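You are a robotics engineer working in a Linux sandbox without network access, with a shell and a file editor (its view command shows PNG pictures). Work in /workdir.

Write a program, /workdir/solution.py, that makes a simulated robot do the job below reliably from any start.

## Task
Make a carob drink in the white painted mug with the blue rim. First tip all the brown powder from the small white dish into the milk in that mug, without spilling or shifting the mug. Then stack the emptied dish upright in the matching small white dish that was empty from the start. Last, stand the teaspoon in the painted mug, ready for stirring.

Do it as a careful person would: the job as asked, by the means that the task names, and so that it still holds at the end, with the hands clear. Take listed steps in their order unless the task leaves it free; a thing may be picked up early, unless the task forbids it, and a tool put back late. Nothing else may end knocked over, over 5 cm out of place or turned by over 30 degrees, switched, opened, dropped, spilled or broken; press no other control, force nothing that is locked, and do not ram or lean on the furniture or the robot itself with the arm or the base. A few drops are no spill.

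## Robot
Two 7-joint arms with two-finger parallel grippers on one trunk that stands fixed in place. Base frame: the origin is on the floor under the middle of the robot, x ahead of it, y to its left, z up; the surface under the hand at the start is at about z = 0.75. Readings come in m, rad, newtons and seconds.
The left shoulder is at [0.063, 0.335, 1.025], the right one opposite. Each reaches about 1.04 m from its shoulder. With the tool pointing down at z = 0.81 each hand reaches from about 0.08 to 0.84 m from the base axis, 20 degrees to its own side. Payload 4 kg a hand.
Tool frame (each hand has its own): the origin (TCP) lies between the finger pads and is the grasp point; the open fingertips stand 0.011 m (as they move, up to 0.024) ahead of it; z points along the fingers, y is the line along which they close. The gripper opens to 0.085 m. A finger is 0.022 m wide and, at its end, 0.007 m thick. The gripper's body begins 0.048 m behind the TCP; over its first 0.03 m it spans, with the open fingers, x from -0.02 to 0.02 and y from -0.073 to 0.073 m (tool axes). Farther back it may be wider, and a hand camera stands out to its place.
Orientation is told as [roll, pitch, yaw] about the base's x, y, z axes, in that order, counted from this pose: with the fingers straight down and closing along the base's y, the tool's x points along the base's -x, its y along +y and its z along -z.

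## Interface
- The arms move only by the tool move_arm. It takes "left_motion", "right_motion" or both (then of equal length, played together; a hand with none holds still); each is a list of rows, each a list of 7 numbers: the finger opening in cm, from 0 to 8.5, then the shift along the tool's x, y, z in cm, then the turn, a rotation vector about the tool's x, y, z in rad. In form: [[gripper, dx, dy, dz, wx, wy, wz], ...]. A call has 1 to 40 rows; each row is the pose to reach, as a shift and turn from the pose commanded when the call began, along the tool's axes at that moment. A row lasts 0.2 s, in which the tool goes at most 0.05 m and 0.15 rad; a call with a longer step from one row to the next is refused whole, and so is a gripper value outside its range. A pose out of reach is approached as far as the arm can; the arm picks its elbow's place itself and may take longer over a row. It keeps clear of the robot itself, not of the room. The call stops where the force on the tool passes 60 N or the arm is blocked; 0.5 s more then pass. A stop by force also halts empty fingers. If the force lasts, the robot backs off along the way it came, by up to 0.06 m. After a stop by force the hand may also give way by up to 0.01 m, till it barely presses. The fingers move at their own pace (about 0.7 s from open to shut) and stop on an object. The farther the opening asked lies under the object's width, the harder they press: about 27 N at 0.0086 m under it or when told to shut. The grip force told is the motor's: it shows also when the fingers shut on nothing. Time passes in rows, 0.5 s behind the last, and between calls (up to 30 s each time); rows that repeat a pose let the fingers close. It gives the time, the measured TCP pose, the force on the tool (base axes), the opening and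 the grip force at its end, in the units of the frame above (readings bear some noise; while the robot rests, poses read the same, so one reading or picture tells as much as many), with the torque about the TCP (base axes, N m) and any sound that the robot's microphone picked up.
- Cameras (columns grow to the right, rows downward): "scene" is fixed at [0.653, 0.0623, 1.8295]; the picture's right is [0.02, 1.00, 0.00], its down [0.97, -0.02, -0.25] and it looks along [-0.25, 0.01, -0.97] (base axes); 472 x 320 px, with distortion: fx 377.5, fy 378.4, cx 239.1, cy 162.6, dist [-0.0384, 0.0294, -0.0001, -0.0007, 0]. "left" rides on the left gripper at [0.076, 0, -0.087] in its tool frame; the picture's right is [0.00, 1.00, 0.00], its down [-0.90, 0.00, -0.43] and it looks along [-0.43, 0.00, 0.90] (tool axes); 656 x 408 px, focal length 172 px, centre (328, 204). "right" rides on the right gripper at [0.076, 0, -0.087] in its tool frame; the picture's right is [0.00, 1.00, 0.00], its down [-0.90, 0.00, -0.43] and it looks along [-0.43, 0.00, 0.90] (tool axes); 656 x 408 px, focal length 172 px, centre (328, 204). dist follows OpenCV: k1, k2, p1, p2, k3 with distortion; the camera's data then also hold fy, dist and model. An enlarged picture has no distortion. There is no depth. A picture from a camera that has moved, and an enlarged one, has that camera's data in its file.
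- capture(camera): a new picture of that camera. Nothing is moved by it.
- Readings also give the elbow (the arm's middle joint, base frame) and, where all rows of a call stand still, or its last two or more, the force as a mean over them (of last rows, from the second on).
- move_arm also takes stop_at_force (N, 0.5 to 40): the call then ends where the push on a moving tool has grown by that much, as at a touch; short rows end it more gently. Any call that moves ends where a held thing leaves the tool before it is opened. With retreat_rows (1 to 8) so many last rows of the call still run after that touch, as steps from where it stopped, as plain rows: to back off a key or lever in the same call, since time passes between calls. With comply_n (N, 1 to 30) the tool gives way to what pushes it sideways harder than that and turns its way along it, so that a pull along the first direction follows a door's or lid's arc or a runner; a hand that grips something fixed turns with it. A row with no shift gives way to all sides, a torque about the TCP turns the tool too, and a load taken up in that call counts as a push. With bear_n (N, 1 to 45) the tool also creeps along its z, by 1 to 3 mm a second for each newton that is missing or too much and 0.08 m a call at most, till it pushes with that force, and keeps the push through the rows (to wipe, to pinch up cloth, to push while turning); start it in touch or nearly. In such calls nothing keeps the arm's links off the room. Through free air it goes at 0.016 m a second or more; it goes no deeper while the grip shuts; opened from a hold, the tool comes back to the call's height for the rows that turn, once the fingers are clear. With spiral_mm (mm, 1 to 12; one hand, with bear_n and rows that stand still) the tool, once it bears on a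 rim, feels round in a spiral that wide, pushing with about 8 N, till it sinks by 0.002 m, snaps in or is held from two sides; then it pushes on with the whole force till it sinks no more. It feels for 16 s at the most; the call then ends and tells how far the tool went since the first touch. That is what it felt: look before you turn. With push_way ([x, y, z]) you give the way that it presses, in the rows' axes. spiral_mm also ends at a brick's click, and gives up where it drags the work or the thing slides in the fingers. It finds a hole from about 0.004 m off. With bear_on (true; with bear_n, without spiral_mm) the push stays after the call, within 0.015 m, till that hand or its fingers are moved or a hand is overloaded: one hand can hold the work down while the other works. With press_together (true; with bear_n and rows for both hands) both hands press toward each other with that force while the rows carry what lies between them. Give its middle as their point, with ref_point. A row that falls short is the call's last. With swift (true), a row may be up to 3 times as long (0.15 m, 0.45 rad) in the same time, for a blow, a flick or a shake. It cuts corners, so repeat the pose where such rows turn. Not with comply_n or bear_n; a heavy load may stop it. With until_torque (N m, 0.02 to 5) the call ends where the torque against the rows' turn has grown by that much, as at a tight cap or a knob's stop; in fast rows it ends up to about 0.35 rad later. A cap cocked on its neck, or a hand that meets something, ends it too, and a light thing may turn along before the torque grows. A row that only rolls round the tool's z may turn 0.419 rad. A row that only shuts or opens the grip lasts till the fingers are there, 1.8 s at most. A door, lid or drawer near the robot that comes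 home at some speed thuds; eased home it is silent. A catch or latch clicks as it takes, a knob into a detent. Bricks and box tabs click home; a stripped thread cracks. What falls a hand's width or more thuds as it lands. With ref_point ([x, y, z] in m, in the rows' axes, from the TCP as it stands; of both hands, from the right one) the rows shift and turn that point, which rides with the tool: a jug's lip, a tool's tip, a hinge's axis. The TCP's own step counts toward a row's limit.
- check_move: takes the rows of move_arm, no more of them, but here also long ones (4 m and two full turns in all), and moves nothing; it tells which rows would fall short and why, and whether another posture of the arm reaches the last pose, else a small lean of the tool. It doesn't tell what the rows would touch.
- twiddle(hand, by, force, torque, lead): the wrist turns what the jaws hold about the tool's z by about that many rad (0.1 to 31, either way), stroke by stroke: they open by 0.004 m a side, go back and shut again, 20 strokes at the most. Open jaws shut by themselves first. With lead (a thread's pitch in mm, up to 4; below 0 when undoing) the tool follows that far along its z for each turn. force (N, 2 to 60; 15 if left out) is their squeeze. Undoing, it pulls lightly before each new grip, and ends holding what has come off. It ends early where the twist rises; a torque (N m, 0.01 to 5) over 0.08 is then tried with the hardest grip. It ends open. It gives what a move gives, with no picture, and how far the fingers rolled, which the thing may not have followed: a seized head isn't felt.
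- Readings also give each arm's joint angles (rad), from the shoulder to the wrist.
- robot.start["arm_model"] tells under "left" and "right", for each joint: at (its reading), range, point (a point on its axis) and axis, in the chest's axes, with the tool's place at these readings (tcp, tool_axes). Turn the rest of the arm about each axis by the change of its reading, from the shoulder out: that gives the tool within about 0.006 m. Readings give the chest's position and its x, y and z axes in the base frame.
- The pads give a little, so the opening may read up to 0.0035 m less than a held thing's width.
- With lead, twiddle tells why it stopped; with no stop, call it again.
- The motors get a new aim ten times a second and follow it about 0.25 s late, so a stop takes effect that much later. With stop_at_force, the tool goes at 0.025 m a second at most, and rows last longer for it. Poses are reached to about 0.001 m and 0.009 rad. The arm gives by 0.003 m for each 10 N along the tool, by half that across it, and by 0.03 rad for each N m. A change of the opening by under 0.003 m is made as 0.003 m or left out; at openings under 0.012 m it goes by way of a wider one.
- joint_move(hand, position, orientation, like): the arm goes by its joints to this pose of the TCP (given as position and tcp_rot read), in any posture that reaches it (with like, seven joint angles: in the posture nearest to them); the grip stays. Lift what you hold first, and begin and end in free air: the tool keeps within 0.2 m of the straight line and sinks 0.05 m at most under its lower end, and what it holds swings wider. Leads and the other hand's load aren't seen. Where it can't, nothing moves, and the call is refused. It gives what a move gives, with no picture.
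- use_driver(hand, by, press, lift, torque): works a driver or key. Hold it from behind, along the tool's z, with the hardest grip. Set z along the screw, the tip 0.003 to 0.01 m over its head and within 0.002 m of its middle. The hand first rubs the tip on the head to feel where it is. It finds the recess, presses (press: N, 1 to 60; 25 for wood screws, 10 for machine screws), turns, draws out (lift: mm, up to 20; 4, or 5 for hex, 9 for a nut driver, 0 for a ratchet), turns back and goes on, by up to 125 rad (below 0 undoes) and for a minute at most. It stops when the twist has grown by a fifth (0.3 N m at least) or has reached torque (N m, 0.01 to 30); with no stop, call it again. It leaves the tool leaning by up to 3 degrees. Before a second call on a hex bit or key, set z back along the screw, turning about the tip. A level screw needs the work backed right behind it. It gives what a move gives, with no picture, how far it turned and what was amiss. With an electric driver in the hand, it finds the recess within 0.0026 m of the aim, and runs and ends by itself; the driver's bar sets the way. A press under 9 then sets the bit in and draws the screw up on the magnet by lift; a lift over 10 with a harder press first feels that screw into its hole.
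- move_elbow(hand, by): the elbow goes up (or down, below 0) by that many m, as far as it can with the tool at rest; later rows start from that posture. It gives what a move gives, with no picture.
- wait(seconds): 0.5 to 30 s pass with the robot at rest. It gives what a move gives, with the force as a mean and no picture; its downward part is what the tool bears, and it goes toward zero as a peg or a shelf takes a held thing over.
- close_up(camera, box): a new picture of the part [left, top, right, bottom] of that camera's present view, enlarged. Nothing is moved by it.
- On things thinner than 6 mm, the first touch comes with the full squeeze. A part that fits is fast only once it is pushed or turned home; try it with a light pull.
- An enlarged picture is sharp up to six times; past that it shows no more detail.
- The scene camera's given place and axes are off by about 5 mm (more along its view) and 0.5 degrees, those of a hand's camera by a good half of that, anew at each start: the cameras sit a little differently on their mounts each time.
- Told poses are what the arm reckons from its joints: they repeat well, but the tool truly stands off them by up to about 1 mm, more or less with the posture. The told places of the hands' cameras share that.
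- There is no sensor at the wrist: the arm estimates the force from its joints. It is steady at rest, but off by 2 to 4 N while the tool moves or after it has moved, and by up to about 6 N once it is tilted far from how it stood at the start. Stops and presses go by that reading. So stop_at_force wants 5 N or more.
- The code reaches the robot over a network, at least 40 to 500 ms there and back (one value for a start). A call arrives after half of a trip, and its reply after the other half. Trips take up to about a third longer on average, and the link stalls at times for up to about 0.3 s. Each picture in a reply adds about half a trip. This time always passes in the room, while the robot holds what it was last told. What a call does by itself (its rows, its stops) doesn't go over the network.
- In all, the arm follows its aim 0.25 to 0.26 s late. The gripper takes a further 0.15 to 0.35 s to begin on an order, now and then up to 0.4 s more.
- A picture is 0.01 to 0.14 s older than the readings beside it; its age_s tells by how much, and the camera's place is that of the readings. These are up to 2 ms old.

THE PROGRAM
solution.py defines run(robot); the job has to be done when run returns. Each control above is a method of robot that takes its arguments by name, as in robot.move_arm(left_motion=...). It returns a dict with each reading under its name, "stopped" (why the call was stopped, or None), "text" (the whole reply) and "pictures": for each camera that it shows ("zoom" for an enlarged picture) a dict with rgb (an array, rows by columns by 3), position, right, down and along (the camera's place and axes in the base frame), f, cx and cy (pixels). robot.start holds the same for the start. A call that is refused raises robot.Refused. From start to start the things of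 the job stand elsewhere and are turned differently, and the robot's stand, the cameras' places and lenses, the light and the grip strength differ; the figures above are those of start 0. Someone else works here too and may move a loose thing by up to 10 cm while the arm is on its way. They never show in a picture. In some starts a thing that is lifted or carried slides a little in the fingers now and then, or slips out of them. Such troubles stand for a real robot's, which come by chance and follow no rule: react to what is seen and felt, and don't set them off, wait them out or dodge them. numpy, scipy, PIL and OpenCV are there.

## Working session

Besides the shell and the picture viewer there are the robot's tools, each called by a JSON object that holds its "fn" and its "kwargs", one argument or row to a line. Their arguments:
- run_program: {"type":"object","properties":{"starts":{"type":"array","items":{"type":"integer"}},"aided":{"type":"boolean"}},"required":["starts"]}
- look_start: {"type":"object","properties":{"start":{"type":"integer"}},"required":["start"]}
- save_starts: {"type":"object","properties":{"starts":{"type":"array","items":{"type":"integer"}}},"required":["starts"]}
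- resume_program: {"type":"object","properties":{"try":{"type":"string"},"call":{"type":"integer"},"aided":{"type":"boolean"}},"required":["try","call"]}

Start 0 reads:
time_s: 0.0
left_position: [0.3455, 0.148, 1.1739]
left_tcp_rot: [0.0, 0.0, -0.003]
left_force: [0.0, 0.0, 0.0]
left_moment: [0.0, 0.0, 0.0]
left_grip_width: 0.0851
left_gripper_force: 0.0
left_joint angles: [0.553, 0.063, -0.01, 1.384, 0.0, 1.695, 2.58]
left_elbow: [0.0859, 0.3211, 1.445]
right_position: [0.4335, -0.1511, 1.1042]
right_tcp_rot: [-0.002, -0.003, 0.0]
right_force: [0.0, 0.0, 0.0]
right_moment: [0.0, 0.0, 0.0]
right_grip_width: 0.0851
right_gripper_force: 0.1
right_joint angles: [0.026, 0.29, -0.585, 1.379, 0.162, 1.517, 2.541]
right_elbow: [0.1771, -0.3329, 1.4291]
chest position: [-0.0, 0.0001, 1.0247]
chest axes: [[1.0, -0.0002, 0.0], [0.0002, 1.0, 0.0], [0.0, 0.0, 1.0]]
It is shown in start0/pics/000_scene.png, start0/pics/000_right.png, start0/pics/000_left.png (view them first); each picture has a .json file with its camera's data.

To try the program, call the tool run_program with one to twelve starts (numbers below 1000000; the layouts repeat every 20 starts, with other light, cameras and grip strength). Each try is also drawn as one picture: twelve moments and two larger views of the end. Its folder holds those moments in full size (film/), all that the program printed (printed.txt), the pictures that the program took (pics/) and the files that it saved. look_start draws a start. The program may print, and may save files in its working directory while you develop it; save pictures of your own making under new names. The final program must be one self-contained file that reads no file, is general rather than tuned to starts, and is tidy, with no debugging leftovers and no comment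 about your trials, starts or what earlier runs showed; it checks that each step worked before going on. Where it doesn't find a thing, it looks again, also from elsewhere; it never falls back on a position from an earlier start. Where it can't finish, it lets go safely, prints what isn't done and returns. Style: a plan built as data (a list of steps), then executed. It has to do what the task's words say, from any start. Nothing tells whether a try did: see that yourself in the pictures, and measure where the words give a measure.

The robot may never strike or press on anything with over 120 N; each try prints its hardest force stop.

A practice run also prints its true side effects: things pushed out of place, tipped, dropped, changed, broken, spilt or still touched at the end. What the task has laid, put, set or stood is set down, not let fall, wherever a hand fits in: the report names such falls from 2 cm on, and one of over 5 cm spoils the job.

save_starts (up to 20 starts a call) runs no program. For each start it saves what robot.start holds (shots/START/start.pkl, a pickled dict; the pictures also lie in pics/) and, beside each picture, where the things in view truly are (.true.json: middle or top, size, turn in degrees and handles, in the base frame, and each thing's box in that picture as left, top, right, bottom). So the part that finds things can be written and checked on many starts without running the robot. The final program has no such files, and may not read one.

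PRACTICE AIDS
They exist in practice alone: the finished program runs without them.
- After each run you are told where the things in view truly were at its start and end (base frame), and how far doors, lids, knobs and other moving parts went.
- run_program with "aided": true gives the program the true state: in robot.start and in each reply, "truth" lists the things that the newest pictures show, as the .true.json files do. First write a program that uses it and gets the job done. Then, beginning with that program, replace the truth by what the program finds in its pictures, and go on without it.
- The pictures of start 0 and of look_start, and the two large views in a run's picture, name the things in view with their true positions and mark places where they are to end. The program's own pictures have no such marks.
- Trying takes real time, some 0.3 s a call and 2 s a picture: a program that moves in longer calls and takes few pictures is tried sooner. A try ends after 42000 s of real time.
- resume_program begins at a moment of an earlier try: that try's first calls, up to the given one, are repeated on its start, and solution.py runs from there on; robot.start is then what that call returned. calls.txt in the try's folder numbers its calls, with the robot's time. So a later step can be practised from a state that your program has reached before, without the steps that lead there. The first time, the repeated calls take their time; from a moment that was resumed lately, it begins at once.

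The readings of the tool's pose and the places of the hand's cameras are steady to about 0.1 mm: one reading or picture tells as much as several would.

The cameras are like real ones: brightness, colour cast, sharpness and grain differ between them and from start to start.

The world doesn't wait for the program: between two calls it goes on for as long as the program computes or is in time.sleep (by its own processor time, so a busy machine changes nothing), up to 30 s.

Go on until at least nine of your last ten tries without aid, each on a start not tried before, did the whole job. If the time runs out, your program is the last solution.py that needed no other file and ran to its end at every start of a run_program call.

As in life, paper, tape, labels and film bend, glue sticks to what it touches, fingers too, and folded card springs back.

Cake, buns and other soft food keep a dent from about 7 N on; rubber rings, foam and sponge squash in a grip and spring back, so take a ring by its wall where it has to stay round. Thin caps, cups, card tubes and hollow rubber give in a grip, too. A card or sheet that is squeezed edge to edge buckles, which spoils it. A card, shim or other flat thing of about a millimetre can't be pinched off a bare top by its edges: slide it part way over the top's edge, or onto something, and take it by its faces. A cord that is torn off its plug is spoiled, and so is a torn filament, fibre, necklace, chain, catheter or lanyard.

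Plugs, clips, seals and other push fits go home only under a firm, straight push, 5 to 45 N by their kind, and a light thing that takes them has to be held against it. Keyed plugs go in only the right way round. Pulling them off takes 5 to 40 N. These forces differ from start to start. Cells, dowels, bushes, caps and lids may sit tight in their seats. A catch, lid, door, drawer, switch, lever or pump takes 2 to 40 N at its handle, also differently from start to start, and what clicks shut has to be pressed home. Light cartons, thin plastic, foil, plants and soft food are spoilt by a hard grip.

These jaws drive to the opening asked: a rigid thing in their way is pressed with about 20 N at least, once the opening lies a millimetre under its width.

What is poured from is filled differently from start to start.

```bash
cd /workdir; ls -laR . | head -50; cat start0/pics/*.json; nproc; free -g
```

```text
.:
total 16
drwxr-xr-x  4 agent agent 4096 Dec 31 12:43 .
drwxr-xr-x 22 root  root  4096 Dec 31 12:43 ..
drwxr-xr-x  2 agent agent 4096 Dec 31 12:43 pics
drwxr-xr-x  3 agent agent 4096 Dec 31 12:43 start0

./pics:
total 8
drwxr-xr-x 2 agent agent 4096 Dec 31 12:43 .
drwxr-xr-x 4 agent agent 4096 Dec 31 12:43 ..

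./start0:
total 12
drwxr-xr-x 3 agent agent 4096 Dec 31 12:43 .
drwxr-xr-x 4 agent agent 4096 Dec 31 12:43 ..
drwxr-xr-x 2 agent agent 4096 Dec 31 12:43 pics

./start0/pics:
total 984
drwxr-xr-x 2 agent agent   4096 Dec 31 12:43 .
drwxr-xr-x 3 agent agent   4096 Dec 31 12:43 ..
-rw-r--r-- 1 agent agent    197 Jan  1  1970 000_left.json
-rw-r--r-- 1 agent agent 393538 Jan  1  1970 000_left.png
-rw-r--r-- 1 agent agent    194 Jan  1  1970 000_right.json
-rw-r--r-- 1 agent agent 350196 Jan  1  1970 000_right.png
-rw-r--r-- 1 agent agent    274 Jan  1  1970 000_scene.json
-rw-r--r-- 1 agent agent 234850 Jan  1  1970 000_scene.png
{"position": [0.2694, 0.1482, 1.2599], "right": [0.0028, 1.0, -0.0005], "down": [0.9022, -0.0023, 0.4313], "along": [0.4313, -0.0016, -0.9022], "f": 171.7, "cx": 328.0, "cy": 204.0, "age_s": 0.108}{"position": [0.3572, -0.1513, 1.1903], "right": [0.0005, 1.0, -0.0013], "down": [0.9006, 0.0, 0.4348], "along": [0.4348, -0.0014, -0.9006], "f": 171.7, "cx": 328.0, "cy": 204.0, "age_s": 0.105}{"position": [0.653, 0.0623, 1.8295], "right": [0.0228, 0.9997, 0.0], "down": [0.967, -0.022, -0.2537], "along": [-0.2537, 0.0058, -0.9673], "f": 377.5, "cx": 239.1, "cy": 162.6, "fy": 378.4, "dist": [-0.0384, 0.0294, -0.0001, -0.0007, 0], "model": "radial", "age_s": 0.095}2
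               total        used        free      shared  buff/cache   available
Mem:               3           0           3           0           0           3
Swap:              0           0           0
```

View /workdir/start0/pics/000_scene.png

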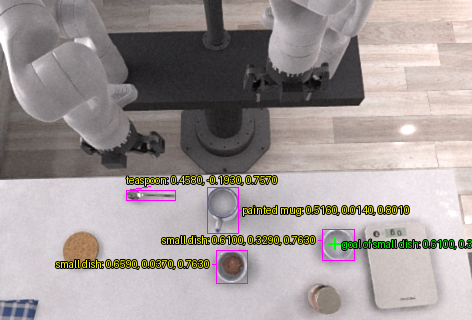

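View /workdir/start0/pics/000_right.png

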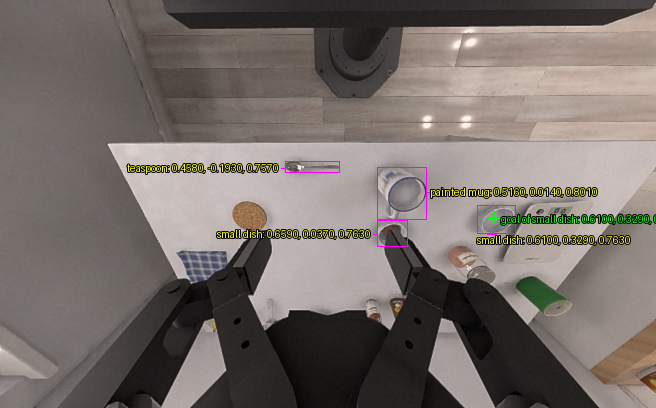

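View /workdir/start0/pics/000_left.png

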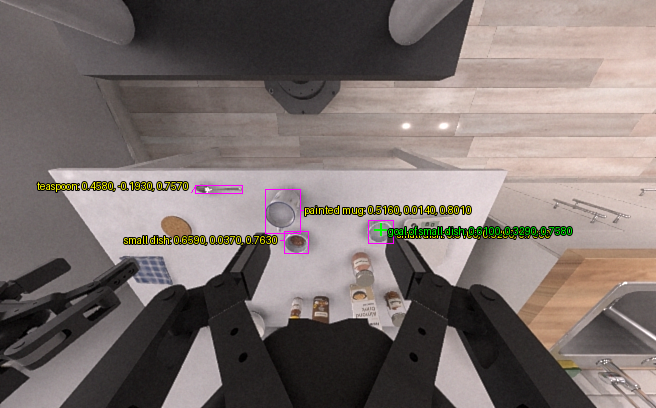

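{"fn": "save_starts", "kwargs": {
  "starts": [0,1,2,3,4,5,6,7,8,9,10,11,12,13,14,15,16,17,18,19]
}}

```text
shots/0: start.pkl, pics/000_scene.true.json, pics/000_right.true.json, pics/000_left.true.json
shots/1: start.pkl, pics/000_scene.true.json, pics/000_right.true.json, pics/000_left.true.json
shots/2: start.pkl, pics/000_scene.true.json, pics/000_right.true.json, pics/000_left.true.json
shots/3: start.pkl, pics/000_scene.true.json, pics/000_right.true.json, pics/000_left.true.json
shots/4: start.pkl, pics/000_scene.true.json, pics/000_right.true.json, pics/000_left.true.json
shots/5: start.pkl, pics/000_scene.true.json, pics/000_right.true.json, pics/000_left.true.json
shots/6: start.pkl, pics/000_scene.true.json, pics/000_right.true.json, pics/000_left.true.json
shots/7: start.pkl, pics/000_scene.true.json, pics/000_right.true.json, pics/000_left.true.json
shots/8: start.pkl, pics/000_scene.true.json, pics/000_right.true.json, pics/000_left.true.json
shots/9: start.pkl, pics/000_scene.true.json, pics/000_right.true.json, pics/000_left.true.json
shots/10: start.pkl, pics/000_scene.true.json, pics/000_right.true.json, pics/000_left.true.json
shots/11: start.pkl, pics/000_scene.true.json, pics/000_right.true.json, pics/000_left.true.json
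shots/12: start.pkl, pics/000_scene.true.json, pics/000_right.true.json, pics/000_left.true.json
shots/13: start.pkl, pics/000_scene.true.json, pics/000_right.true.json, pics/000_left.true.json
shots/14: start.pkl, pics/000_scene.true.json, pics/000_right.true.json, pics/000_left.true.json
shots/15: start.pkl, pics/000_scene.true.json, pics/000_right.true.json, pics/000_left.true.json
shots/16: start.pkl, pics/000_scene.true.json, pics/000_right.true.json, pics/000_left.true.json
shots/17: start.pkl, pics/000_scene.true.json, pics/000_right.true.json, pics/000_left.true.json
shots/18: start.pkl, pics/000_scene.true.json, pics/000_right.true.json, pics/000_left.true.json
shots/19: start.pkl, pics/000_scene.true.json, pics/000_right.true.json, pics/000_left.true.json
```

```bash
cd /workdir; ls shots/0/pics; cat shots/0/pics/000_scene.true.json; echo; python3 -c "
import pickle
d=pickle.load(open('shots/0/start.pkl','rb'))
for k,v in d.items():
    if k=='pictures':
        for c,p in v.items(): print(c,{a:(b if a!='rgb' else b.shape) for a,b in p.items()})
    else: print(k,':',v)
"; python3 -c "
import sys,numpy,scipy,cv2;print(sys.version,numpy.__version__,scipy.__version__,cv2.__version__)"; pip list 2>/dev/null
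```

```text
000_left.json
000_left.png
000_left.true.json
000_right.json
000_right.png
000_right.true.json
000_scene.json
000_scene.png
000_scene.true.json
{"time_s": 0.0, "things": [{"name": "small dish", "centre": [0.659, 0.037, 0.763], "size": [0.085, 0.085, 0.026], "yaw": -174.0, "tilt": 0, "foot_top_z": [0.75, 0.776], "box": [216, 250, 247, 283]}, {"name": "painted mug", "centre": [0.516, 0.014, 0.801], "size": [0.118, 0.081, 0.103], "yaw": -12.0, "tilt": 0, "foot_top_z": [0.75, 0.853], "handles": [[0.568, 0.003, 0.816]], "box": [207, 187, 238, 233]}, {"name": "small dish", "centre": [0.61, 0.329, 0.763], "size": [0.085, 0.085, 0.026], "yaw": -108.0, "tilt": 0, "foot_top_z": [0.75, 0.776], "box": [322, 229, 354, 260]}, {"name": "teaspoon", "centre": [0.458, -0.193, 0.757], "size": [0.14, 0.029, 0.014], "yaw": -92.0, "tilt": 0, "foot_top_z": [0.75, 0.764], "handles": [[0.459, -0.174, 0.757]], "box": [126, 190, 175, 200]}]}
stopped : None
text : time_s: 0.0
left_position: [0.3455, 0.148, 1.1739]
left_tcp_rot: [0.0, 0.0, -0.003]
left_force: [0.0, 0.0, 0.0]
left_moment: [0.0, 0.0, 0.0]
left_grip_width: 0.0851
left_gripper_force: 0.0
left_joint angles: [0.553, 0.063, -0.01, 1.384, 0.0, 1.695, 2.58]
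left_elbow: [0.0859, 0.3211, 1.445]
right_position: [0.4335, -0.1511, 1.1042]
right_tcp_rot: [-0.002, -0.003, 0.0]
right_force: [0.0, 0.0, 0.0]
right_moment: [0.0, 0.0, 0.0]
right_grip_width: 0.0851
right_gripper_force: 0.1
right_joint angles: [0.026, 0.29, -0.585, 1.379, 0.162, 1.517, 2.541]
right_elbow: [0.1771, -0.3329, 1.4291]
chest position: [-0.0, 0.0001, 1.0247]
chest axes: [[1.0, -0.0002, 0.0], [0.0002, 1.0, 0.0], [0.0, 0.0, 1.0]]
time_s : 0.0
left_position : [0.3455, 0.148, 1.1739]
left_tcp_rot : [0.0, 0.0, -0.003]
left_force : [0.0, 0.0, 0.0]
left_moment : [0.0, 0.0, 0.0]
left_grip_width : 0.0851
left_gripper_force : 0.0
left_joint angles : [0.553, 0.063, -0.01, 1.384, 0.0, 1.695, 2.58]
left_elbow : [0.0859, 0.3211, 1.445]
right_position : [0.4335, -0.1511, 1.1042]
right_tcp_rot : [-0.002, -0.003, 0.0]
right_force : [0.0, 0.0, 0.0]
right_moment : [0.0, 0.0, 0.0]
right_grip_width : 0.0851
right_gripper_force : 0.1
right_joint angles : [0.026, 0.29, -0.585, 1.379, 0.162, 1.517, 2.541]
right_elbow : [0.1771, -0.3329, 1.4291]
chest position : [-0.0, 0.0001, 1.0247]
chest axes : [[1.0, -0.0002, 0.0], [0.0002, 1.0, 0.0], [0.0, 0.0, 1.0]]
scene {'position': array([0.653 , 0.0623, 1.8295]), 'right': array([0.0228, 0.9997, 0.    ]), 'down': array([ 0.967 , -0.022 , -0.2537]), 'along': array([-0.2537,  0.0058, -0.9673]), 'f': 377.5, 'cx': 239.1, 'cy': 162.6, 'fy': 378.4, 'dist': array([-0.0384,  0.0294, -0.0001, -0.0007,  0.    ]), 'model': 'radial', 'age_s': 0.095, 'rgb': (320, 472, 3)}
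right {'position': array([ 0.3572, -0.1513,  1.1903]), 'right': array([ 5.0e-04,  1.0e+00, -1.3e-03]), 'down': array([0.9006, 0.    , 0.4348]), 'along': array([ 0.4348, -0.0014, -0.9006]), 'f': 171.7, 'cx': 328.0, 'cy': 204.0, 'age_s': 0.105, 'rgb': (408, 656, 3)}
left {'position': array([0.2694, 0.1482, 1.2599]), 'right': array([ 2.8e-03,  1.0e+00, -5.0e-04]), 'down': array([ 0.9022, -0.0023,  0.4313]), 'along': array([ 0.4313, -0.0016, -0.9022]), 'f': 171.7, 'cx': 328.0, 'cy': 204.0, 'age_s': 0.108, 'rgb': (408, 656, 3)}
arm_model : {'left': {'at': [0.55327, 0.06353, -0.011, 1.38352, 0.00052, 1.69437, 2.57995], 'range': [[-3.05433, 3.05433], [-2.19911, 2.19911], [-3.05433, 3.05433], [0.03491, 2.53073], [-3.05433, 3.05433], [-2.04204, 2.04204], [-3.05433, 3.05433]], 'point': [[0.06, 0.33, -0.1284], [0.0628, 0.3346, 0.0], [0.0775, 0.333, 0.21], [0.0855, 0.3206, 0.4199], [0.2569, 0.2046, 0.4456], [0.3456, 0.1482, 0.4587], [0.3455, 0.148, 0.2913]], 'axis': [[0.0, 0.0, -1.0], [0.5255, 0.8508, 0.0], [0.054, -0.0334, 0.998], [0.5348, 0.845, -0.0007], [0.8386, -0.5306, 0.1234], [0.5347, 0.845, -0.0002], [0.0001, -0.0003, -1.0]], 'slides': [False, False, False, False, False, False, False], 'tcp': [0.3456, 0.148, 0.1492], 'tool_axes': [[-1.0, 0.0025, -0.0001], [0.0025, 1.0, -0.0003], [0.0001, -0.0003, -1.0]]}, 'right': {'at': [0.02601, 0.2899, -0.58521, 1.37968, 0.16214, 1.51634, 2.54172], 'range': [[-3.05433, 3.05433], [-2.19911, 2.19911], [-3.05433, 3.05433], [0.03491, 2.53073], [-3.05433, 3.05433], [-2.04204, 2.04204], [-3.05433, 3.05433]], 'point': [[0.06, -0.33, -0.1284], [0.0601, -0.3354, 0.0], [0.1204, -0.3402, 0.2016], [0.1771, -0.3334, 0.4042], [0.3453, -0.2106, 0.3944], [0.4326, -0.1508, 0.3889], [0.4331, -0.1508, 0.2214]], 'axis': [[0.0, 0.0, 1.0], [-0.0259, 0.9997, 0.0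], [-0.2858, -0.0074, -0.9583], [-0.5508, 0.8196, 0.1579], [-0.8242, -0.5639, 0.0519], [-0.5648, 0.8252, -0.0033], [-0.004, 0.0013, 1.0]], 'slides': [False, False, False, False, False, False, False], 'tcp': [0.4337, -0.151, 0.0794], 'tool_axes': [[-1.0, -0.0004, -0.004], [-0.0004, 1.0, -0.0013], [0.004, -0.0013, -1.0]]}}
3.13.15 (main, Aug  5 2026, 12:25:43) [GCC 15.3.0] 2.3.5 1.16.1 4.12.0
```

```bash
cd /workdir; python3 -c "
import json,pickle
for s in range(20):
    d=pickle.load(open(f'shots/{s}/start.pkl','rb'))
    print(s,d['left_position'],d['right_position'],d['pictures']['scene']['position'],d['chest position'])
    seen={}
    for c in ['scene','left','right']:
        t=json.load(open(f'shots/{s}/pics/000_{c}.true.json'))
        print('   ',c,json.dumps(t)) if c=='scene' else None
"
python3 -c "
from PIL import Image
for k in range(2):
  W=Image.new('RGB',(472*3,320*4))
  for i in range(10):
    im=Image.open(f'shots/{k*10+i}/pics/000_scene.png'); print(im.size)
    W.paste(im,((i%3)*472,(i//3)*320))
  W.save(f'/tmp/m{k}.png')
"
```

```text
0 [0.3455, 0.148, 1.1739] [0.4335, -0.1511, 1.1042] [0.653  0.0623 1.8295] [-0.0, 0.0001, 1.0247]
    scene {"time_s": 0.0, "things": [{"name": "small dish", "centre": [0.659, 0.037, 0.763], "size": [0.085, 0.085, 0.026], "yaw": -174.0, "tilt": 0, "foot_top_z": [0.75, 0.776], "box": [216, 250, 247, 283]}, {"name": "painted mug", "centre": [0.516, 0.014, 0.801], "size": [0.118, 0.081, 0.103], "yaw": -12.0, "tilt": 0, "foot_top_z": [0.75, 0.853], "handles": [[0.568, 0.003, 0.816]], "box": [207, 187, 238, 233]}, {"name": "small dish", "centre": [0.61, 0.329, 0.763], "size": [0.085, 0.085, 0.026], "yaw": -108.0, "tilt": 0, "foot_top_z": [0.75, 0.776], "box": [322, 229, 354, 260]}, {"name": "teaspoon", "centre": [0.458, -0.193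, 0.757], "size": [0.14, 0.029, 0.014], "yaw": -92.0, "tilt": 0, "foot_top_z": [0.75, 0.764], "handles": [[0.459, -0.174, 0.757]], "box": [126, 190, 175, 200]}]}
1 [0.4043, 0.2193, 1.1375] [0.3441, -0.1515, 1.176] [0.5804 0.0521 1.8202] [0.0001, -0.0001, 1.0249]
    scene {"time_s": 0.0, "things": [{"name": "small dish", "centre": [0.621, 0.168, 0.763], "size": [0.085, 0.085, 0.026], "yaw": 136.0, "tilt": 0, "foot_top_z": [0.75, 0.776], "box": [251, 197, 275, 221]}, {"name": "painted mug", "centre": [0.578, 0.0, 0.801], "size": [0.118, 0.081, 0.103], "yaw": -28.0, "tilt": 0, "foot_top_z": [0.75, 0.853], "handles": [[0.626, -0.026, 0.816]], "box": [211, 161, 242, 188]}, {"name": "small dish", "centre": [0.777, 0.199, 0.763], "size": [0.085, 0.085, 0.026], "yaw": 44.0, "tilt": 0, "foot_top_z": [0.75, 0.776], "box": [240, 241, 265, 266]}, {"name": "teaspoon", "centre": [0.595, -0.201, 0.757], "size": [0.14, 0.029, 0.014], "yaw": 100.0, "tilt": 0, "foot_top_z": [0.75, 0.764], "handles": [[0.598, -0.22, 0.757]], "box": [157, 151, 193, 165]}, {"name": "lid", "centre": [0.683, 0.325, 0.849], "size": [0.061, 0.061, 0.015], "yaw": -75.0, "tilt": 0, "foot_top_z": [0.841, 0.856], "box": [291, 240, 310, 259]}]}
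2 [0.3819, 0.2566, 1.1857] [0.3637, -0.0964, 1.1798] [ 0.632  -0.0541  1.8538] [0.0002, 0.0002, 1.025]
    scene {"time_s": 0.0, "things": [{"name": "small dish", "centre": [0.721, 0.309, 0.763], "size": [0.085, 0.085, 0.026], "yaw": -148.0, "tilt": 0, "foot_top_z": [0.75, 0.776], "box": [310, 146, 334, 170]}, {"name": "painted mug", "centre": [0.592, 0.079, 0.801], "size": [0.118, 0.081, 0.103], "yaw": -23.0, "tilt": 0, "foot_top_z": [0.75, 0.853], "handles": [[0.641, 0.058, 0.816]], "box": [237, 166, 263, 201]}, {"name": "small dish", "centre": [0.878, 0.157, 0.763], "size": [0.085, 0.085, 0.026], "yaw": -43.0, "tilt": 0, "foot_top_z": [0.75, 0.776], "box": [320, 209, 345, 234]}, {"name": "teaspoon", "centre": [0.59, -0.236, 0.757], "size": [0.14, 0.029, 0.014], "yaw": 121.0, "tilt": 0, "foot_top_z": [0.75, 0.764], "handles": [[0.6, -0.253, 0.757]], "box": [189, 239, 200, 282]}]}
3 [0.4472, 0.1082, 1.1291] [0.4022, -0.2226, 1.1363] [0.7123 0.     1.9025] [-0.0, 0.0001, 1.0247]
    scene {"time_s": 0.0, "things": [{"name": "small dish", "centre": [0.742, 0.132, 0.763], "size": [0.085, 0.085, 0.026], "yaw": -61.0, "tilt": 0, "foot_top_z": [0.75, 0.776], "box": [269, 244, 297, 273]}, {"name": "painted mug", "centre": [0.476, -0.185, 0.801], "size": [0.118, 0.081, 0.103], "yaw": 22.0, "tilt": 0, "foot_top_z": [0.75, 0.853], "handles": [[0.526, -0.164, 0.816]], "box": [150, 168, 181, 205]}, {"name": "small dish", "centre": [0.514, 0.324, 0.763], "size": [0.085, 0.085, 0.026], "yaw": -38.0, "tilt": 0, "foot_top_z": [0.75, 0.776], "box": [315, 164, 341, 190]}, {"name": "teaspoon", "centre": [0.668, -0.275, 0.757], "size": [0.14, 0.029, 0.014], "yaw": 17.0, "tilt": 0, "foot_top_z": [0.75, 0.764], "handles": [[0.649, -0.281, 0.757]], "box": [142, 236, 161, 277]}]}
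4 [0.409, 0.21, 1.1375] [0.4199, -0.1874, 1.16] [ 0.8277 -0.2168  1.757 ] [-0.0001, -0.0, 1.0247]
    scene {"time_s": 0.0, "things": [{"name": "small dish", "centre": [0.637, 0.214, 0.763], "size": [0.085, 0.085, 0.026], "yaw": 110.0, "tilt": 0, "foot_top_z": [0.75, 0.776], "box": [303, 172, 328, 196]}, {"name": "painted mug", "centre": [0.525, 0.053, 0.801], "size": [0.118, 0.081, 0.103], "yaw": -83.0, "tilt": 0, "foot_top_z": [0.75, 0.853], "handles": [[0.531, -0.001, 0.816]], "box": [243, 158, 276, 192]}, {"name": "small dish", "centre": [0.813, 0.105, 0.763], "size": [0.085, 0.085, 0.026], "yaw": -113.0, "tilt": 0, "foot_top_z": [0.75, 0.776], "box": [310, 232, 338, 260]}, {"name": "teaspoon", "centre": [0.59, -0.258, 0.757], "size": [0.14, 0.029, 0.014], "yaw": -19.0, "tilt": 0, "foot_top_z": [0.75, 0.764], "handles": [[0.572, -0.252, 0.757]], "box": [182, 230, 194, 274]}]}
5 [0.3363, 0.1685, 1.1916] [0.4413, -0.1288, 1.1309] [0.795  0.1858 1.8409] [0.0, 0.0, 1.0247]
    scene {"time_s": 0.0, "things": [{"name": "small dish", "centre": [0.401, 0.132, 0.763], "size": [0.085, 0.085, 0.026], "yaw": 128.0, "tilt": 0, "foot_top_z": [0.75, 0.776], "box": [260, 160, 279, 179]}, {"name": "painted mug", "centre": [0.429, -0.006, 0.801], "size": [0.118, 0.081, 0.103], "yaw": 31.0, "tilt": 0, "foot_top_z": [0.75, 0.853], "handles": [[0.476, 0.022, 0.816]], "box": [228, 141, 247, 171]}, {"name": "small dish", "centre": [0.851, 0.169, 0.763], "size": [0.085, 0.085, 0.026], "yaw": 36.0, "tilt": 0, "foot_top_z": [0.75, 0.776], "box": [215, 262, 237, 286]}, {"name": "teaspoon", "centre": [0.558, -0.191, 0.757], "size": [0.14, 0.029, 0.014], "yaw": 8.0, "tilt": 0, "foot_top_z": [0.75, 0.764], "handles": [[0.539, -0.194, 0.757]], "box": [179, 154, 194, 182]}]}
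6 [0.4104, 0.207, 1.1468] [0.4346, -0.1492, 1.1035] [ 0.3666 -0.0443  1.8156] [0.0001, -0.0001, 1.0247]
    scene {"time_s": 0.0, "things": [{"name": "small dish", "centre": [0.602, 0.283, 0.763], "size": [0.085, 0.085, 0.026], "yaw": 81.0, "tilt": 0, "foot_top_z": [0.75, 0.776], "box": [190, 99, 211, 121]}, {"name": "painted mug", "centre": [0.539, -0.063, 0.801], "size": [0.118, 0.081, 0.103], "yaw": 79.0, "tilt": 0, "foot_top_z": [0.75, 0.853], "handles": [[0.549, -0.01, 0.816]], "box": [256, 154, 286, 180]}, {"name": "small dish", "centre": [0.725, 0.109, 0.763], "size": [0.085, 0.085, 0.026], "yaw": -63.0, "tilt": 0, "foot_top_z": [0.75, 0.776], "box": [243, 95, 264, 116]}, {"name": "teaspoon", "centre": [0.414, -0.146, 0.757], "size": [0.14, 0.029, 0.014], "yaw": 92.0, "tilt": 0, "foot_top_z": [0.75, 0.764], "handles": [[0.415, -0.165, 0.757]], "box": [254, 196, 282, 211]}]}
7 [0.3447, 0.1497, 1.2101] [0.4148, -0.1961, 1.1343] [0.5349 0.1529 1.8637] [-0.0, 0.0001, 1.0248]
    scene {"time_s": 0.0, "things": [{"name": "small dish", "centre": [0.456, 0.294, 0.763], "size": [0.085, 0.085, 0.026], "yaw": -97.0, "tilt": 0, "foot_top_z": [0.75, 0.776], "box": [277, 255, 305, 284]}, {"name": "painted mug", "centre": [0.501, 0.066, 0.801], "size": [0.118, 0.081, 0.103], "yaw": 3.0, "tilt": 0, "foot_top_z": [0.75, 0.853], "handles": [[0.555, 0.069, 0.816]], "box": [213, 212, 242, 248]}, {"name": "small dish", "centre": [0.676, 0.063, 0.763], "size": [0.085, 0.085, 0.026], "yaw": -28.0, "tilt": 0, "foot_top_z": [0.75, 0.776], "box": [174, 262, 202, 291]}, {"name": "teaspoon", "centre": [0.451, -0.34, 0.757], "size": [0.14, 0.029, 0.014], "yaw": -151.0, "tilt": 0, "foot_top_z": [0.75, 0.764], "handles": [[0.468, -0.331, 0.757]], "box": [141, 127, 155, 165]}]}
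8 [0.3968, 0.2323, 1.1504] [0.4367, -0.145, 1.125] [ 0.6869 -0.0505  1.9048] [0.0001, -0.0001, 1.0249]
    scene {"time_s": 0.0, "things": [{"name": "small dish", "centre": [0.436, 0.194, 0.763], "size": [0.085, 0.085, 0.026], "yaw": -113.0, "tilt": 0, "foot_top_z": [0.75, 0.776], "box": [287, 134, 311, 158]}, {"name": "painted mug", "centre": [0.496, -0.105, 0.801], "size": [0.118, 0.081, 0.103], "yaw": -108.0, "tilt": 0, "foot_top_z": [0.75, 0.853], "handles": [[0.48, -0.157, 0.816]], "box": [196, 161, 233, 190]}, {"name": "small dish", "centre": [0.529, 0.339, 0.763], "size": [0.085, 0.085, 0.026], "yaw": 85.0, "tilt": 0, "foot_top_z": [0.75, 0.776], "box": [333, 153, 359, 177]}, {"name": "teaspoon", "centre": [0.756, -0.135, 0.757], "size": [0.14, 0.029, 0.014], "yaw": -42.0, "tilt": 0, "foot_top_z": [0.75, 0.764], "handles": [[0.741, -0.122, 0.757]], "box": [205, 238, 230, 276]}]}
9 [0.3279, 0.1848, 1.2126] [0.3615, -0.1041, 1.203] [0.6369 0.0443 1.8169] [-0.0001, 0.0, 1.025]
    scene {"time_s": 0.0, "things": [{"name": "small dish", "centre": [0.52, 0.3, 0.763], "size": [0.085, 0.085, 0.026], "yaw": -3.0, "tilt": 0, "foot_top_z": [0.75, 0.776], "box": [302, 167, 329, 194]}, {"name": "painted mug", "centre": [0.576, 0.045, 0.801], "size": [0.118, 0.081, 0.103], "yaw": 81.0, "tilt": 0, "foot_top_z": [0.75, 0.853], "handles": [[0.585, 0.098, 0.816]], "box": [215, 189, 256, 218]}, {"name": "small dish", "centre": [0.743, 0.108, 0.763], "size": [0.085, 0.085, 0.026], "yaw": 137.0, "tilt": 0, "foot_top_z": [0.75, 0.776], "box": [247, 245, 276, 274]}, {"name": "teaspoon", "centre": [0.434, 0.091, 0.757], "size": [0.14, 0.029, 0.014], "yaw": -79.0, "tilt": 0, "foot_top_z": [0.75, 0.764], "handles": [[0.43, 0.11, 0.757]], "box": [226, 153, 267, 168]}]}
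10 [0.4229, 0.1805, 1.1464] [0.3441, -0.1511, 1.1844] [0.8016 0.2724 1.8013] [-0.0, 0.0001, 1.0249]
    scene {"time_s": 0.0, "things": [{"name": "small dish", "centre": [0.58, -0.037, 0.763], "size": [0.085, 0.085, 0.026], "yaw": 40.0, "tilt": 0, "foot_top_z": [0.75, 0.776], "box": [233, 177, 260, 204]}, {"name": "painted mug", "centre": [0.748, -0.102, 0.801], "size": [0.118, 0.081, 0.103], "yaw": 169.0, "tilt": 0, "foot_top_z": [0.75, 0.853], "handles": [[0.695, -0.092, 0.816]], "box": [167, 179, 207, 214]}, {"name": "small dish", "centre": [0.742, 0.165, 0.763], "size": [0.085, 0.085, 0.026], "yaw": 26.0, "tilt": 0, "foot_top_z": [0.75, 0.776], "box": [220, 259, 250, 290]}, {"name": "teaspoon", "centre": [0.795, -0.218, 0.757], "size": [0.14, 0.029, 0.014], "yaw": 161.0, "tilt": 0, "foot_top_z": [0.75, 0.764], "handles": [[0.813, -0.224, 0.757]], "box": [141, 172, 183, 184]}]}
11 [0.4219, 0.183, 1.1573] [0.4133, -0.2015, 1.1679] [ 0.1882 -0.0176  1.8206] [-0.0001, -0.0, 1.0247]
    scene {"time_s": 0.0, "things": [{"name": "small dish", "centre": [0.428, 0.089, 0.763], "size": [0.085, 0.085, 0.026], "yaw": 152.0, "tilt": 0, "foot_top_z": [0.75, 0.776], "box": [212, 166, 235, 188]}, {"name": "painted mug", "centre": [0.542, -0.057, 0.801], "size": [0.118, 0.081, 0.103], "yaw": 164.0, "tilt": 0, "foot_top_z": [0.75, 0.853], "handles": [[0.49, -0.042, 0.816]], "box": [260, 135, 285, 168]}, {"name": "small dish", "centre": [0.784, 0.07, 0.763], "size": [0.085, 0.085, 0.026], "yaw": -33.0, "tilt": 0, "foot_top_z": [0.75, 0.776], "box": [240, 84, 260, 105]}, {"name": "teaspoon", "centre": [0.354, -0.12, 0.757], "size": [0.14, 0.029, 0.014], "yaw": 36.0, "tilt": 0, "foot_top_z": [0.75, 0.764], "handles": [[0.338, -0.132, 0.757]], "box": [265, 192, 283, 228]}, {"name": "lid",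 "centre": [0.704, 0.225, 0.849], "size": [0.061, 0.061, 0.015], "yaw": -75.0, "tilt": 0, "foot_top_z": [0.841, 0.856], "box": [197, 85, 214, 102]}]}
12 [0.3686, 0.0765, 1.1443] [0.3306, -0.1788, 1.1928] [0.7832 0.2592 1.8494] [-0.0, 0.0001, 1.0249]
    scene {"time_s": 0.0, "things": [{"name": "small dish", "centre": [0.663, -0.001, 0.763], "size": [0.085, 0.085, 0.026], "yaw": 107.0, "tilt": 0, "foot_top_z": [0.75, 0.776], "box": [193, 214, 220, 241]}, {"name": "painted mug", "centre": [0.515, -0.174, 0.801], "size": [0.118, 0.081, 0.103], "yaw": -158.0, "tilt": 0, "foot_top_z": [0.75, 0.853], "handles": [[0.465, -0.194, 0.816]], "box": [181, 140, 209, 179]}, {"name": "small dish", "centre": [0.597, 0.308, 0.763], "size": [0.085, 0.085, 0.026], "yaw": 93.0, "tilt": 0, "foot_top_z": [0.75, 0.776], "box": [284, 262, 314, 292]}, {"name": "teaspoon", "centre": [0.693, -0.299, 0.757], "size": [0.14, 0.029, 0.014], "yaw": -180.0, "tilt": 0, "foot_top_z": [0.75, 0.764], "handles": [[0.712, -0.299, 0.757]], "box": [121, 163, 151, 195]}]}
13 [0.3421, 0.1564, 1.1908] [0.4385, -0.1382, 1.1252] [ 0.7147 -0.2556  1.8203] [0.0, 0.0, 1.0249]
    scene {"time_s": 0.0, "things": [{"name": "small dish", "centre": [0.687, 0.103, 0.763], "size": [0.085, 0.085, 0.026], "yaw": 51.0, "tilt": 0, "foot_top_z": [0.75, 0.776], "box": [270, 166, 295, 190]}, {"name": "painted mug", "centre": [0.528, 0.117, 0.801], "size": [0.118, 0.081, 0.103], "yaw": 66.0, "tilt": 0, "foot_top_z": [0.75, 0.853], "handles": [[0.55, 0.167, 0.816]], "box": [230, 136, 260, 168]}, {"name": "small dish", "centre": [0.816, 0.172, 0.763], "size": [0.085, 0.085, 0.026], "yaw": -93.0, "tilt": 0, "foot_top_z": [0.75, 0.776], "box": [312, 168, 337, 191]}, {"name": "teaspoon", "centre": [0.614, -0.25, 0.757], "size": [0.14, 0.029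, 0.014], "yaw": 106.0, "tilt": 0, "foot_top_z": [0.75, 0.764], "handles": [[0.619, -0.269, 0.757]], "box": [206, 236, 221, 279]}]}
14 [0.3486, 0.1406, 1.1886] [0.414, -0.1987, 1.1561] [ 0.6446 -0.3352  1.8652] [0.0001, -0.0001, 1.0248]
    scene {"time_s": 0.0, "things": [{"name": "small dish", "centre": [0.583, 0.188, 0.763], "size": [0.085, 0.085, 0.026], "yaw": 178.0, "tilt": 0, "foot_top_z": [0.75, 0.776], "box": [277, 116, 298, 137]}, {"name": "painted mug", "centre": [0.548, -0.023, 0.801], "size": [0.118, 0.081, 0.103], "yaw": 106.0, "tilt": 0, "foot_top_z": [0.75, 0.853], "handles": [[0.533, 0.029, 0.816]], "box": [244, 149, 267, 183]}, {"name": "small dish", "centre": [0.709, 0.325, 0.763], "size": [0.085, 0.085, 0.026], "yaw": 22.0, "tilt": 0, "foot_top_z": [0.75, 0.776], "box": [319, 103, 341, 123]}, {"name": "teaspoon", "centre": [0.566, -0.384, 0.757], "size": [0.14, 0.029, 0.014], "yaw": 153.0, "tilt": 0, "foot_top_z": [0.75, 0.764], "handles": [[0.583, -0.393, 0.757]], "box": [201, 240, 224, 275]}]}
15 [0.3232, 0.1918, 1.2086] [0.3644, -0.0928, 1.1512] [0.6852 0.5147 1.8343] [-0.0, -0.0001, 1.025]
    scene {"time_s": 0.0, "things": [{"name": "small dish", "centre": [0.676, 0.425, 0.763], "size": [0.085, 0.085, 0.026], "yaw": 0.0, "tilt": 0, "foot_top_z": [0.75, 0.776], "box": [229, 259, 255, 286]}, {"name": "painted mug", "centre": [0.486, -0.01, 0.801], "size": [0.118, 0.081, 0.103], "yaw": 174.0, "tilt": 0, "foot_top_z": [0.75, 0.853], "handles": [[0.432, -0.004, 0.816]], "box": [250, 125, 281, 156]}, {"name": "small dish", "centre": [0.935, 0.261, 0.763], "size": [0.085, 0.085, 0.026], "yaw": 57.0, "tilt": 0, "foot_top_z": [0.75, 0.776], "box": [144, 228, 169, 254]}, {"name": "teaspoon", "centre": [0.685, -0.111, 0.757], "size": [0.14, 0.029, 0.014],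 "yaw": 37.0, "tilt": 0, "foot_top_z": [0.75, 0.764], "handles": [[0.67, -0.123, 0.757]], "box": [196, 123, 221, 147]}]}
16 [0.3317, 0.1781, 1.2069] [0.4325, -0.156, 1.1034] [0.5249 0.0575 1.8625] [-0.0, 0.0001, 1.0248]
    scene {"time_s": 0.0, "things": [{"name": "small dish", "centre": [0.611, 0.133, 0.763], "size": [0.085, 0.085, 0.026], "yaw": 94.0, "tilt": 0, "foot_top_z": [0.75, 0.776], "box": [262, 205, 295, 238]}, {"name": "painted mug", "centre": [0.542, -0.008, 0.801], "size": [0.118, 0.081, 0.103], "yaw": -132.0, "tilt": 0, "foot_top_z": [0.75, 0.853], "handles": [[0.506, -0.049, 0.816]], "box": [196, 201, 241, 236]}, {"name": "small dish", "centre": [0.53, 0.342, 0.763], "size": [0.085, 0.085, 0.026], "yaw": -82.0, "tilt": 0, "foot_top_z": [0.75, 0.776], "box": [326, 149, 358, 181]}, {"name": "teaspoon", "centre": [0.586, -0.146, 0.757], "size": [0.14, 0.029, 0.014], "yaw": 147.0, "tilt": 0, "foot_top_z": [0.75, 0.764], "handles": [[0.602, -0.157, 0.757]], "box": [168, 222, 185, 274]}, {"name": "coaster", "centre": [0.59, -0.385, 0.753], "size": [0.1, 0.1, 0.006], "yaw": -78.0, "tilt": 0, "foot_top_z": [0.75, 0.756], "box": [72, 260, 111, 299]}]}
17 [0.3755, 0.2657, 1.1496] [0.3594, -0.1127, 1.1745] [0.7762 0.0163 1.8726] [-0.0001, -0.0001, 1.0247]
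    scene {"time_s": 0.0, "things": [{"name": "small dish", "centre": [0.683, 0.243, 0.763], "size": [0.085, 0.085, 0.026], "yaw": 73.0, "tilt": 0, "foot_top_z": [0.75, 0.776], "box": [315, 243, 348, 276]}, {"name": "painted mug", "centre": [0.564, 0.144, 0.801], "size": [0.118, 0.081, 0.103], "yaw": -98.0, "tilt": 0, "foot_top_z": [0.75, 0.853], "handles": [[0.557, 0.091, 0.816]], "box": [278, 191, 324, 228]}, {"name": "small dish", "centre": [0.697, 0.119, 0.763], "size": [0.085, 0.085, 0.026], "yaw": -108.0, "tilt": 0, "foot_top_z": [0.75, 0.776], "box": [268, 242, 300, 276]}, {"name": "teaspoon", "centre": [0.718, -0.276, 0.757], "size": [0.14, 0.029, 0.014], "yaw": -145.0, "tilt": 0, "foot_top_z": [0.75, 0.764], "handles": [[0.734, -0.265, 0.757]], "box": [123, 227, 148, 274]}]}
18 [0.4001, 0.2266, 1.1427] [0.4431, -0.1256, 1.1037] [0.698  0.3178 1.7565] [0.0, 0.0001, 1.0249]
    scene {"time_s": 0.0, "things": [{"name": "small dish", "centre": [0.597, 0.036, 0.763], "size": [0.085, 0.085, 0.026], "yaw": -167.0, "tilt": 0, "foot_top_z": [0.75, 0.776], "box": [214, 169, 242, 197]}, {"name": "painted mug", "centre": [0.676, 0.181, 0.801], "size": [0.118, 0.081, 0.103], "yaw": 105.0, "tilt": 0, "foot_top_z": [0.75, 0.853], "handles": [[0.662, 0.234, 0.816]], "box": [204, 215, 241, 256]}, {"name": "small dish", "centre": [0.811, 0.202, 0.763], "size": [0.085, 0.085, 0.026], "yaw": 56.0, "tilt": 0, "foot_top_z": [0.75, 0.776], "box": [169, 254, 200, 287]}, {"name": "teaspoon", "centre": [0.601, -0.159, 0.757], "size": [0.14, 0.029, 0.014], "yaw": -164.0, "tilt": 0, "foot_top_z": [0.75, 0.764], "handles": [[0.62, -0.154, 0.757]], "box": [183, 117, 217, 148]}, {"name": "coaster", "centre": [0.557, -0.335, 0.753], "size": [0.1, 0.1, 0.006], "yaw": -78.0, "tilt": 0, "foot_top_z":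 [0.75, 0.756], "box": [176, 72, 205, 98]}, {"name": "lid", "centre": [0.697, 0.325, 0.849], "size": [0.061, 0.061, 0.015], "yaw": -75.0, "tilt": 0, "foot_top_z": [0.841, 0.856], "box": [229, 280, 255, 307]}]}
19 [0.3532, 0.1295, 1.1952] [0.4274, -0.1719, 1.1037] [0.6273 0.268  1.872 ] [-0.0, 0.0001, 1.025]
    scene {"time_s": 0.0, "things": [{"name": "small dish", "centre": [0.528, 0.349, 0.763], "size": [0.085, 0.085, 0.026], "yaw": 172.0, "tilt": 0, "foot_top_z": [0.75, 0.776], "box": [264, 268, 289, 295]}, {"name": "painted mug", "centre": [0.66, -0.003, 0.801], "size": [0.118, 0.081, 0.103], "yaw": 125.0, "tilt": 0, "foot_top_z": [0.75, 0.853], "handles": [[0.629, 0.041, 0.816]], "box": [156, 215, 193, 243]}, {"name": "small dish", "centre": [0.677, 0.141, 0.763], "size": [0.085, 0.085, 0.026], "yaw": -151.0, "tilt": 0, "foot_top_z": [0.75, 0.776], "box": [189, 254, 215, 280]}, {"name": "teaspoon", "centre": [0.452, -0.39, 0.757], "size": [0.14, 0.029, 0.014], "yaw": -122.0, "tilt": 0, "foot_top_z": [0.75, 0.764], "handles": [[0.462, -0.374, 0.757]], "box": [152, 112, 160, 144]}, {"name": "coaster", "centre": [0.562, -0.385, 0.753], "size": [0.1, 0.1, 0.006], "yaw": -78.0, "tilt": 0, "foot_top_z": [0.75, 0.756], "box": [124, 135, 150, 158]}]}
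(472, 320)
(472, 320)
(472, 320)
(472, 320)
(472, 320)
(472, 320)
(472, 320)
(472, 320)
(472, 320)
(472, 320)
(472, 320)
(472, 320)
(472, 320)
(472, 320)
(472, 320)
(472, 320)
(472, 320)
(472, 320)
(472, 320)
(472, 320)
```

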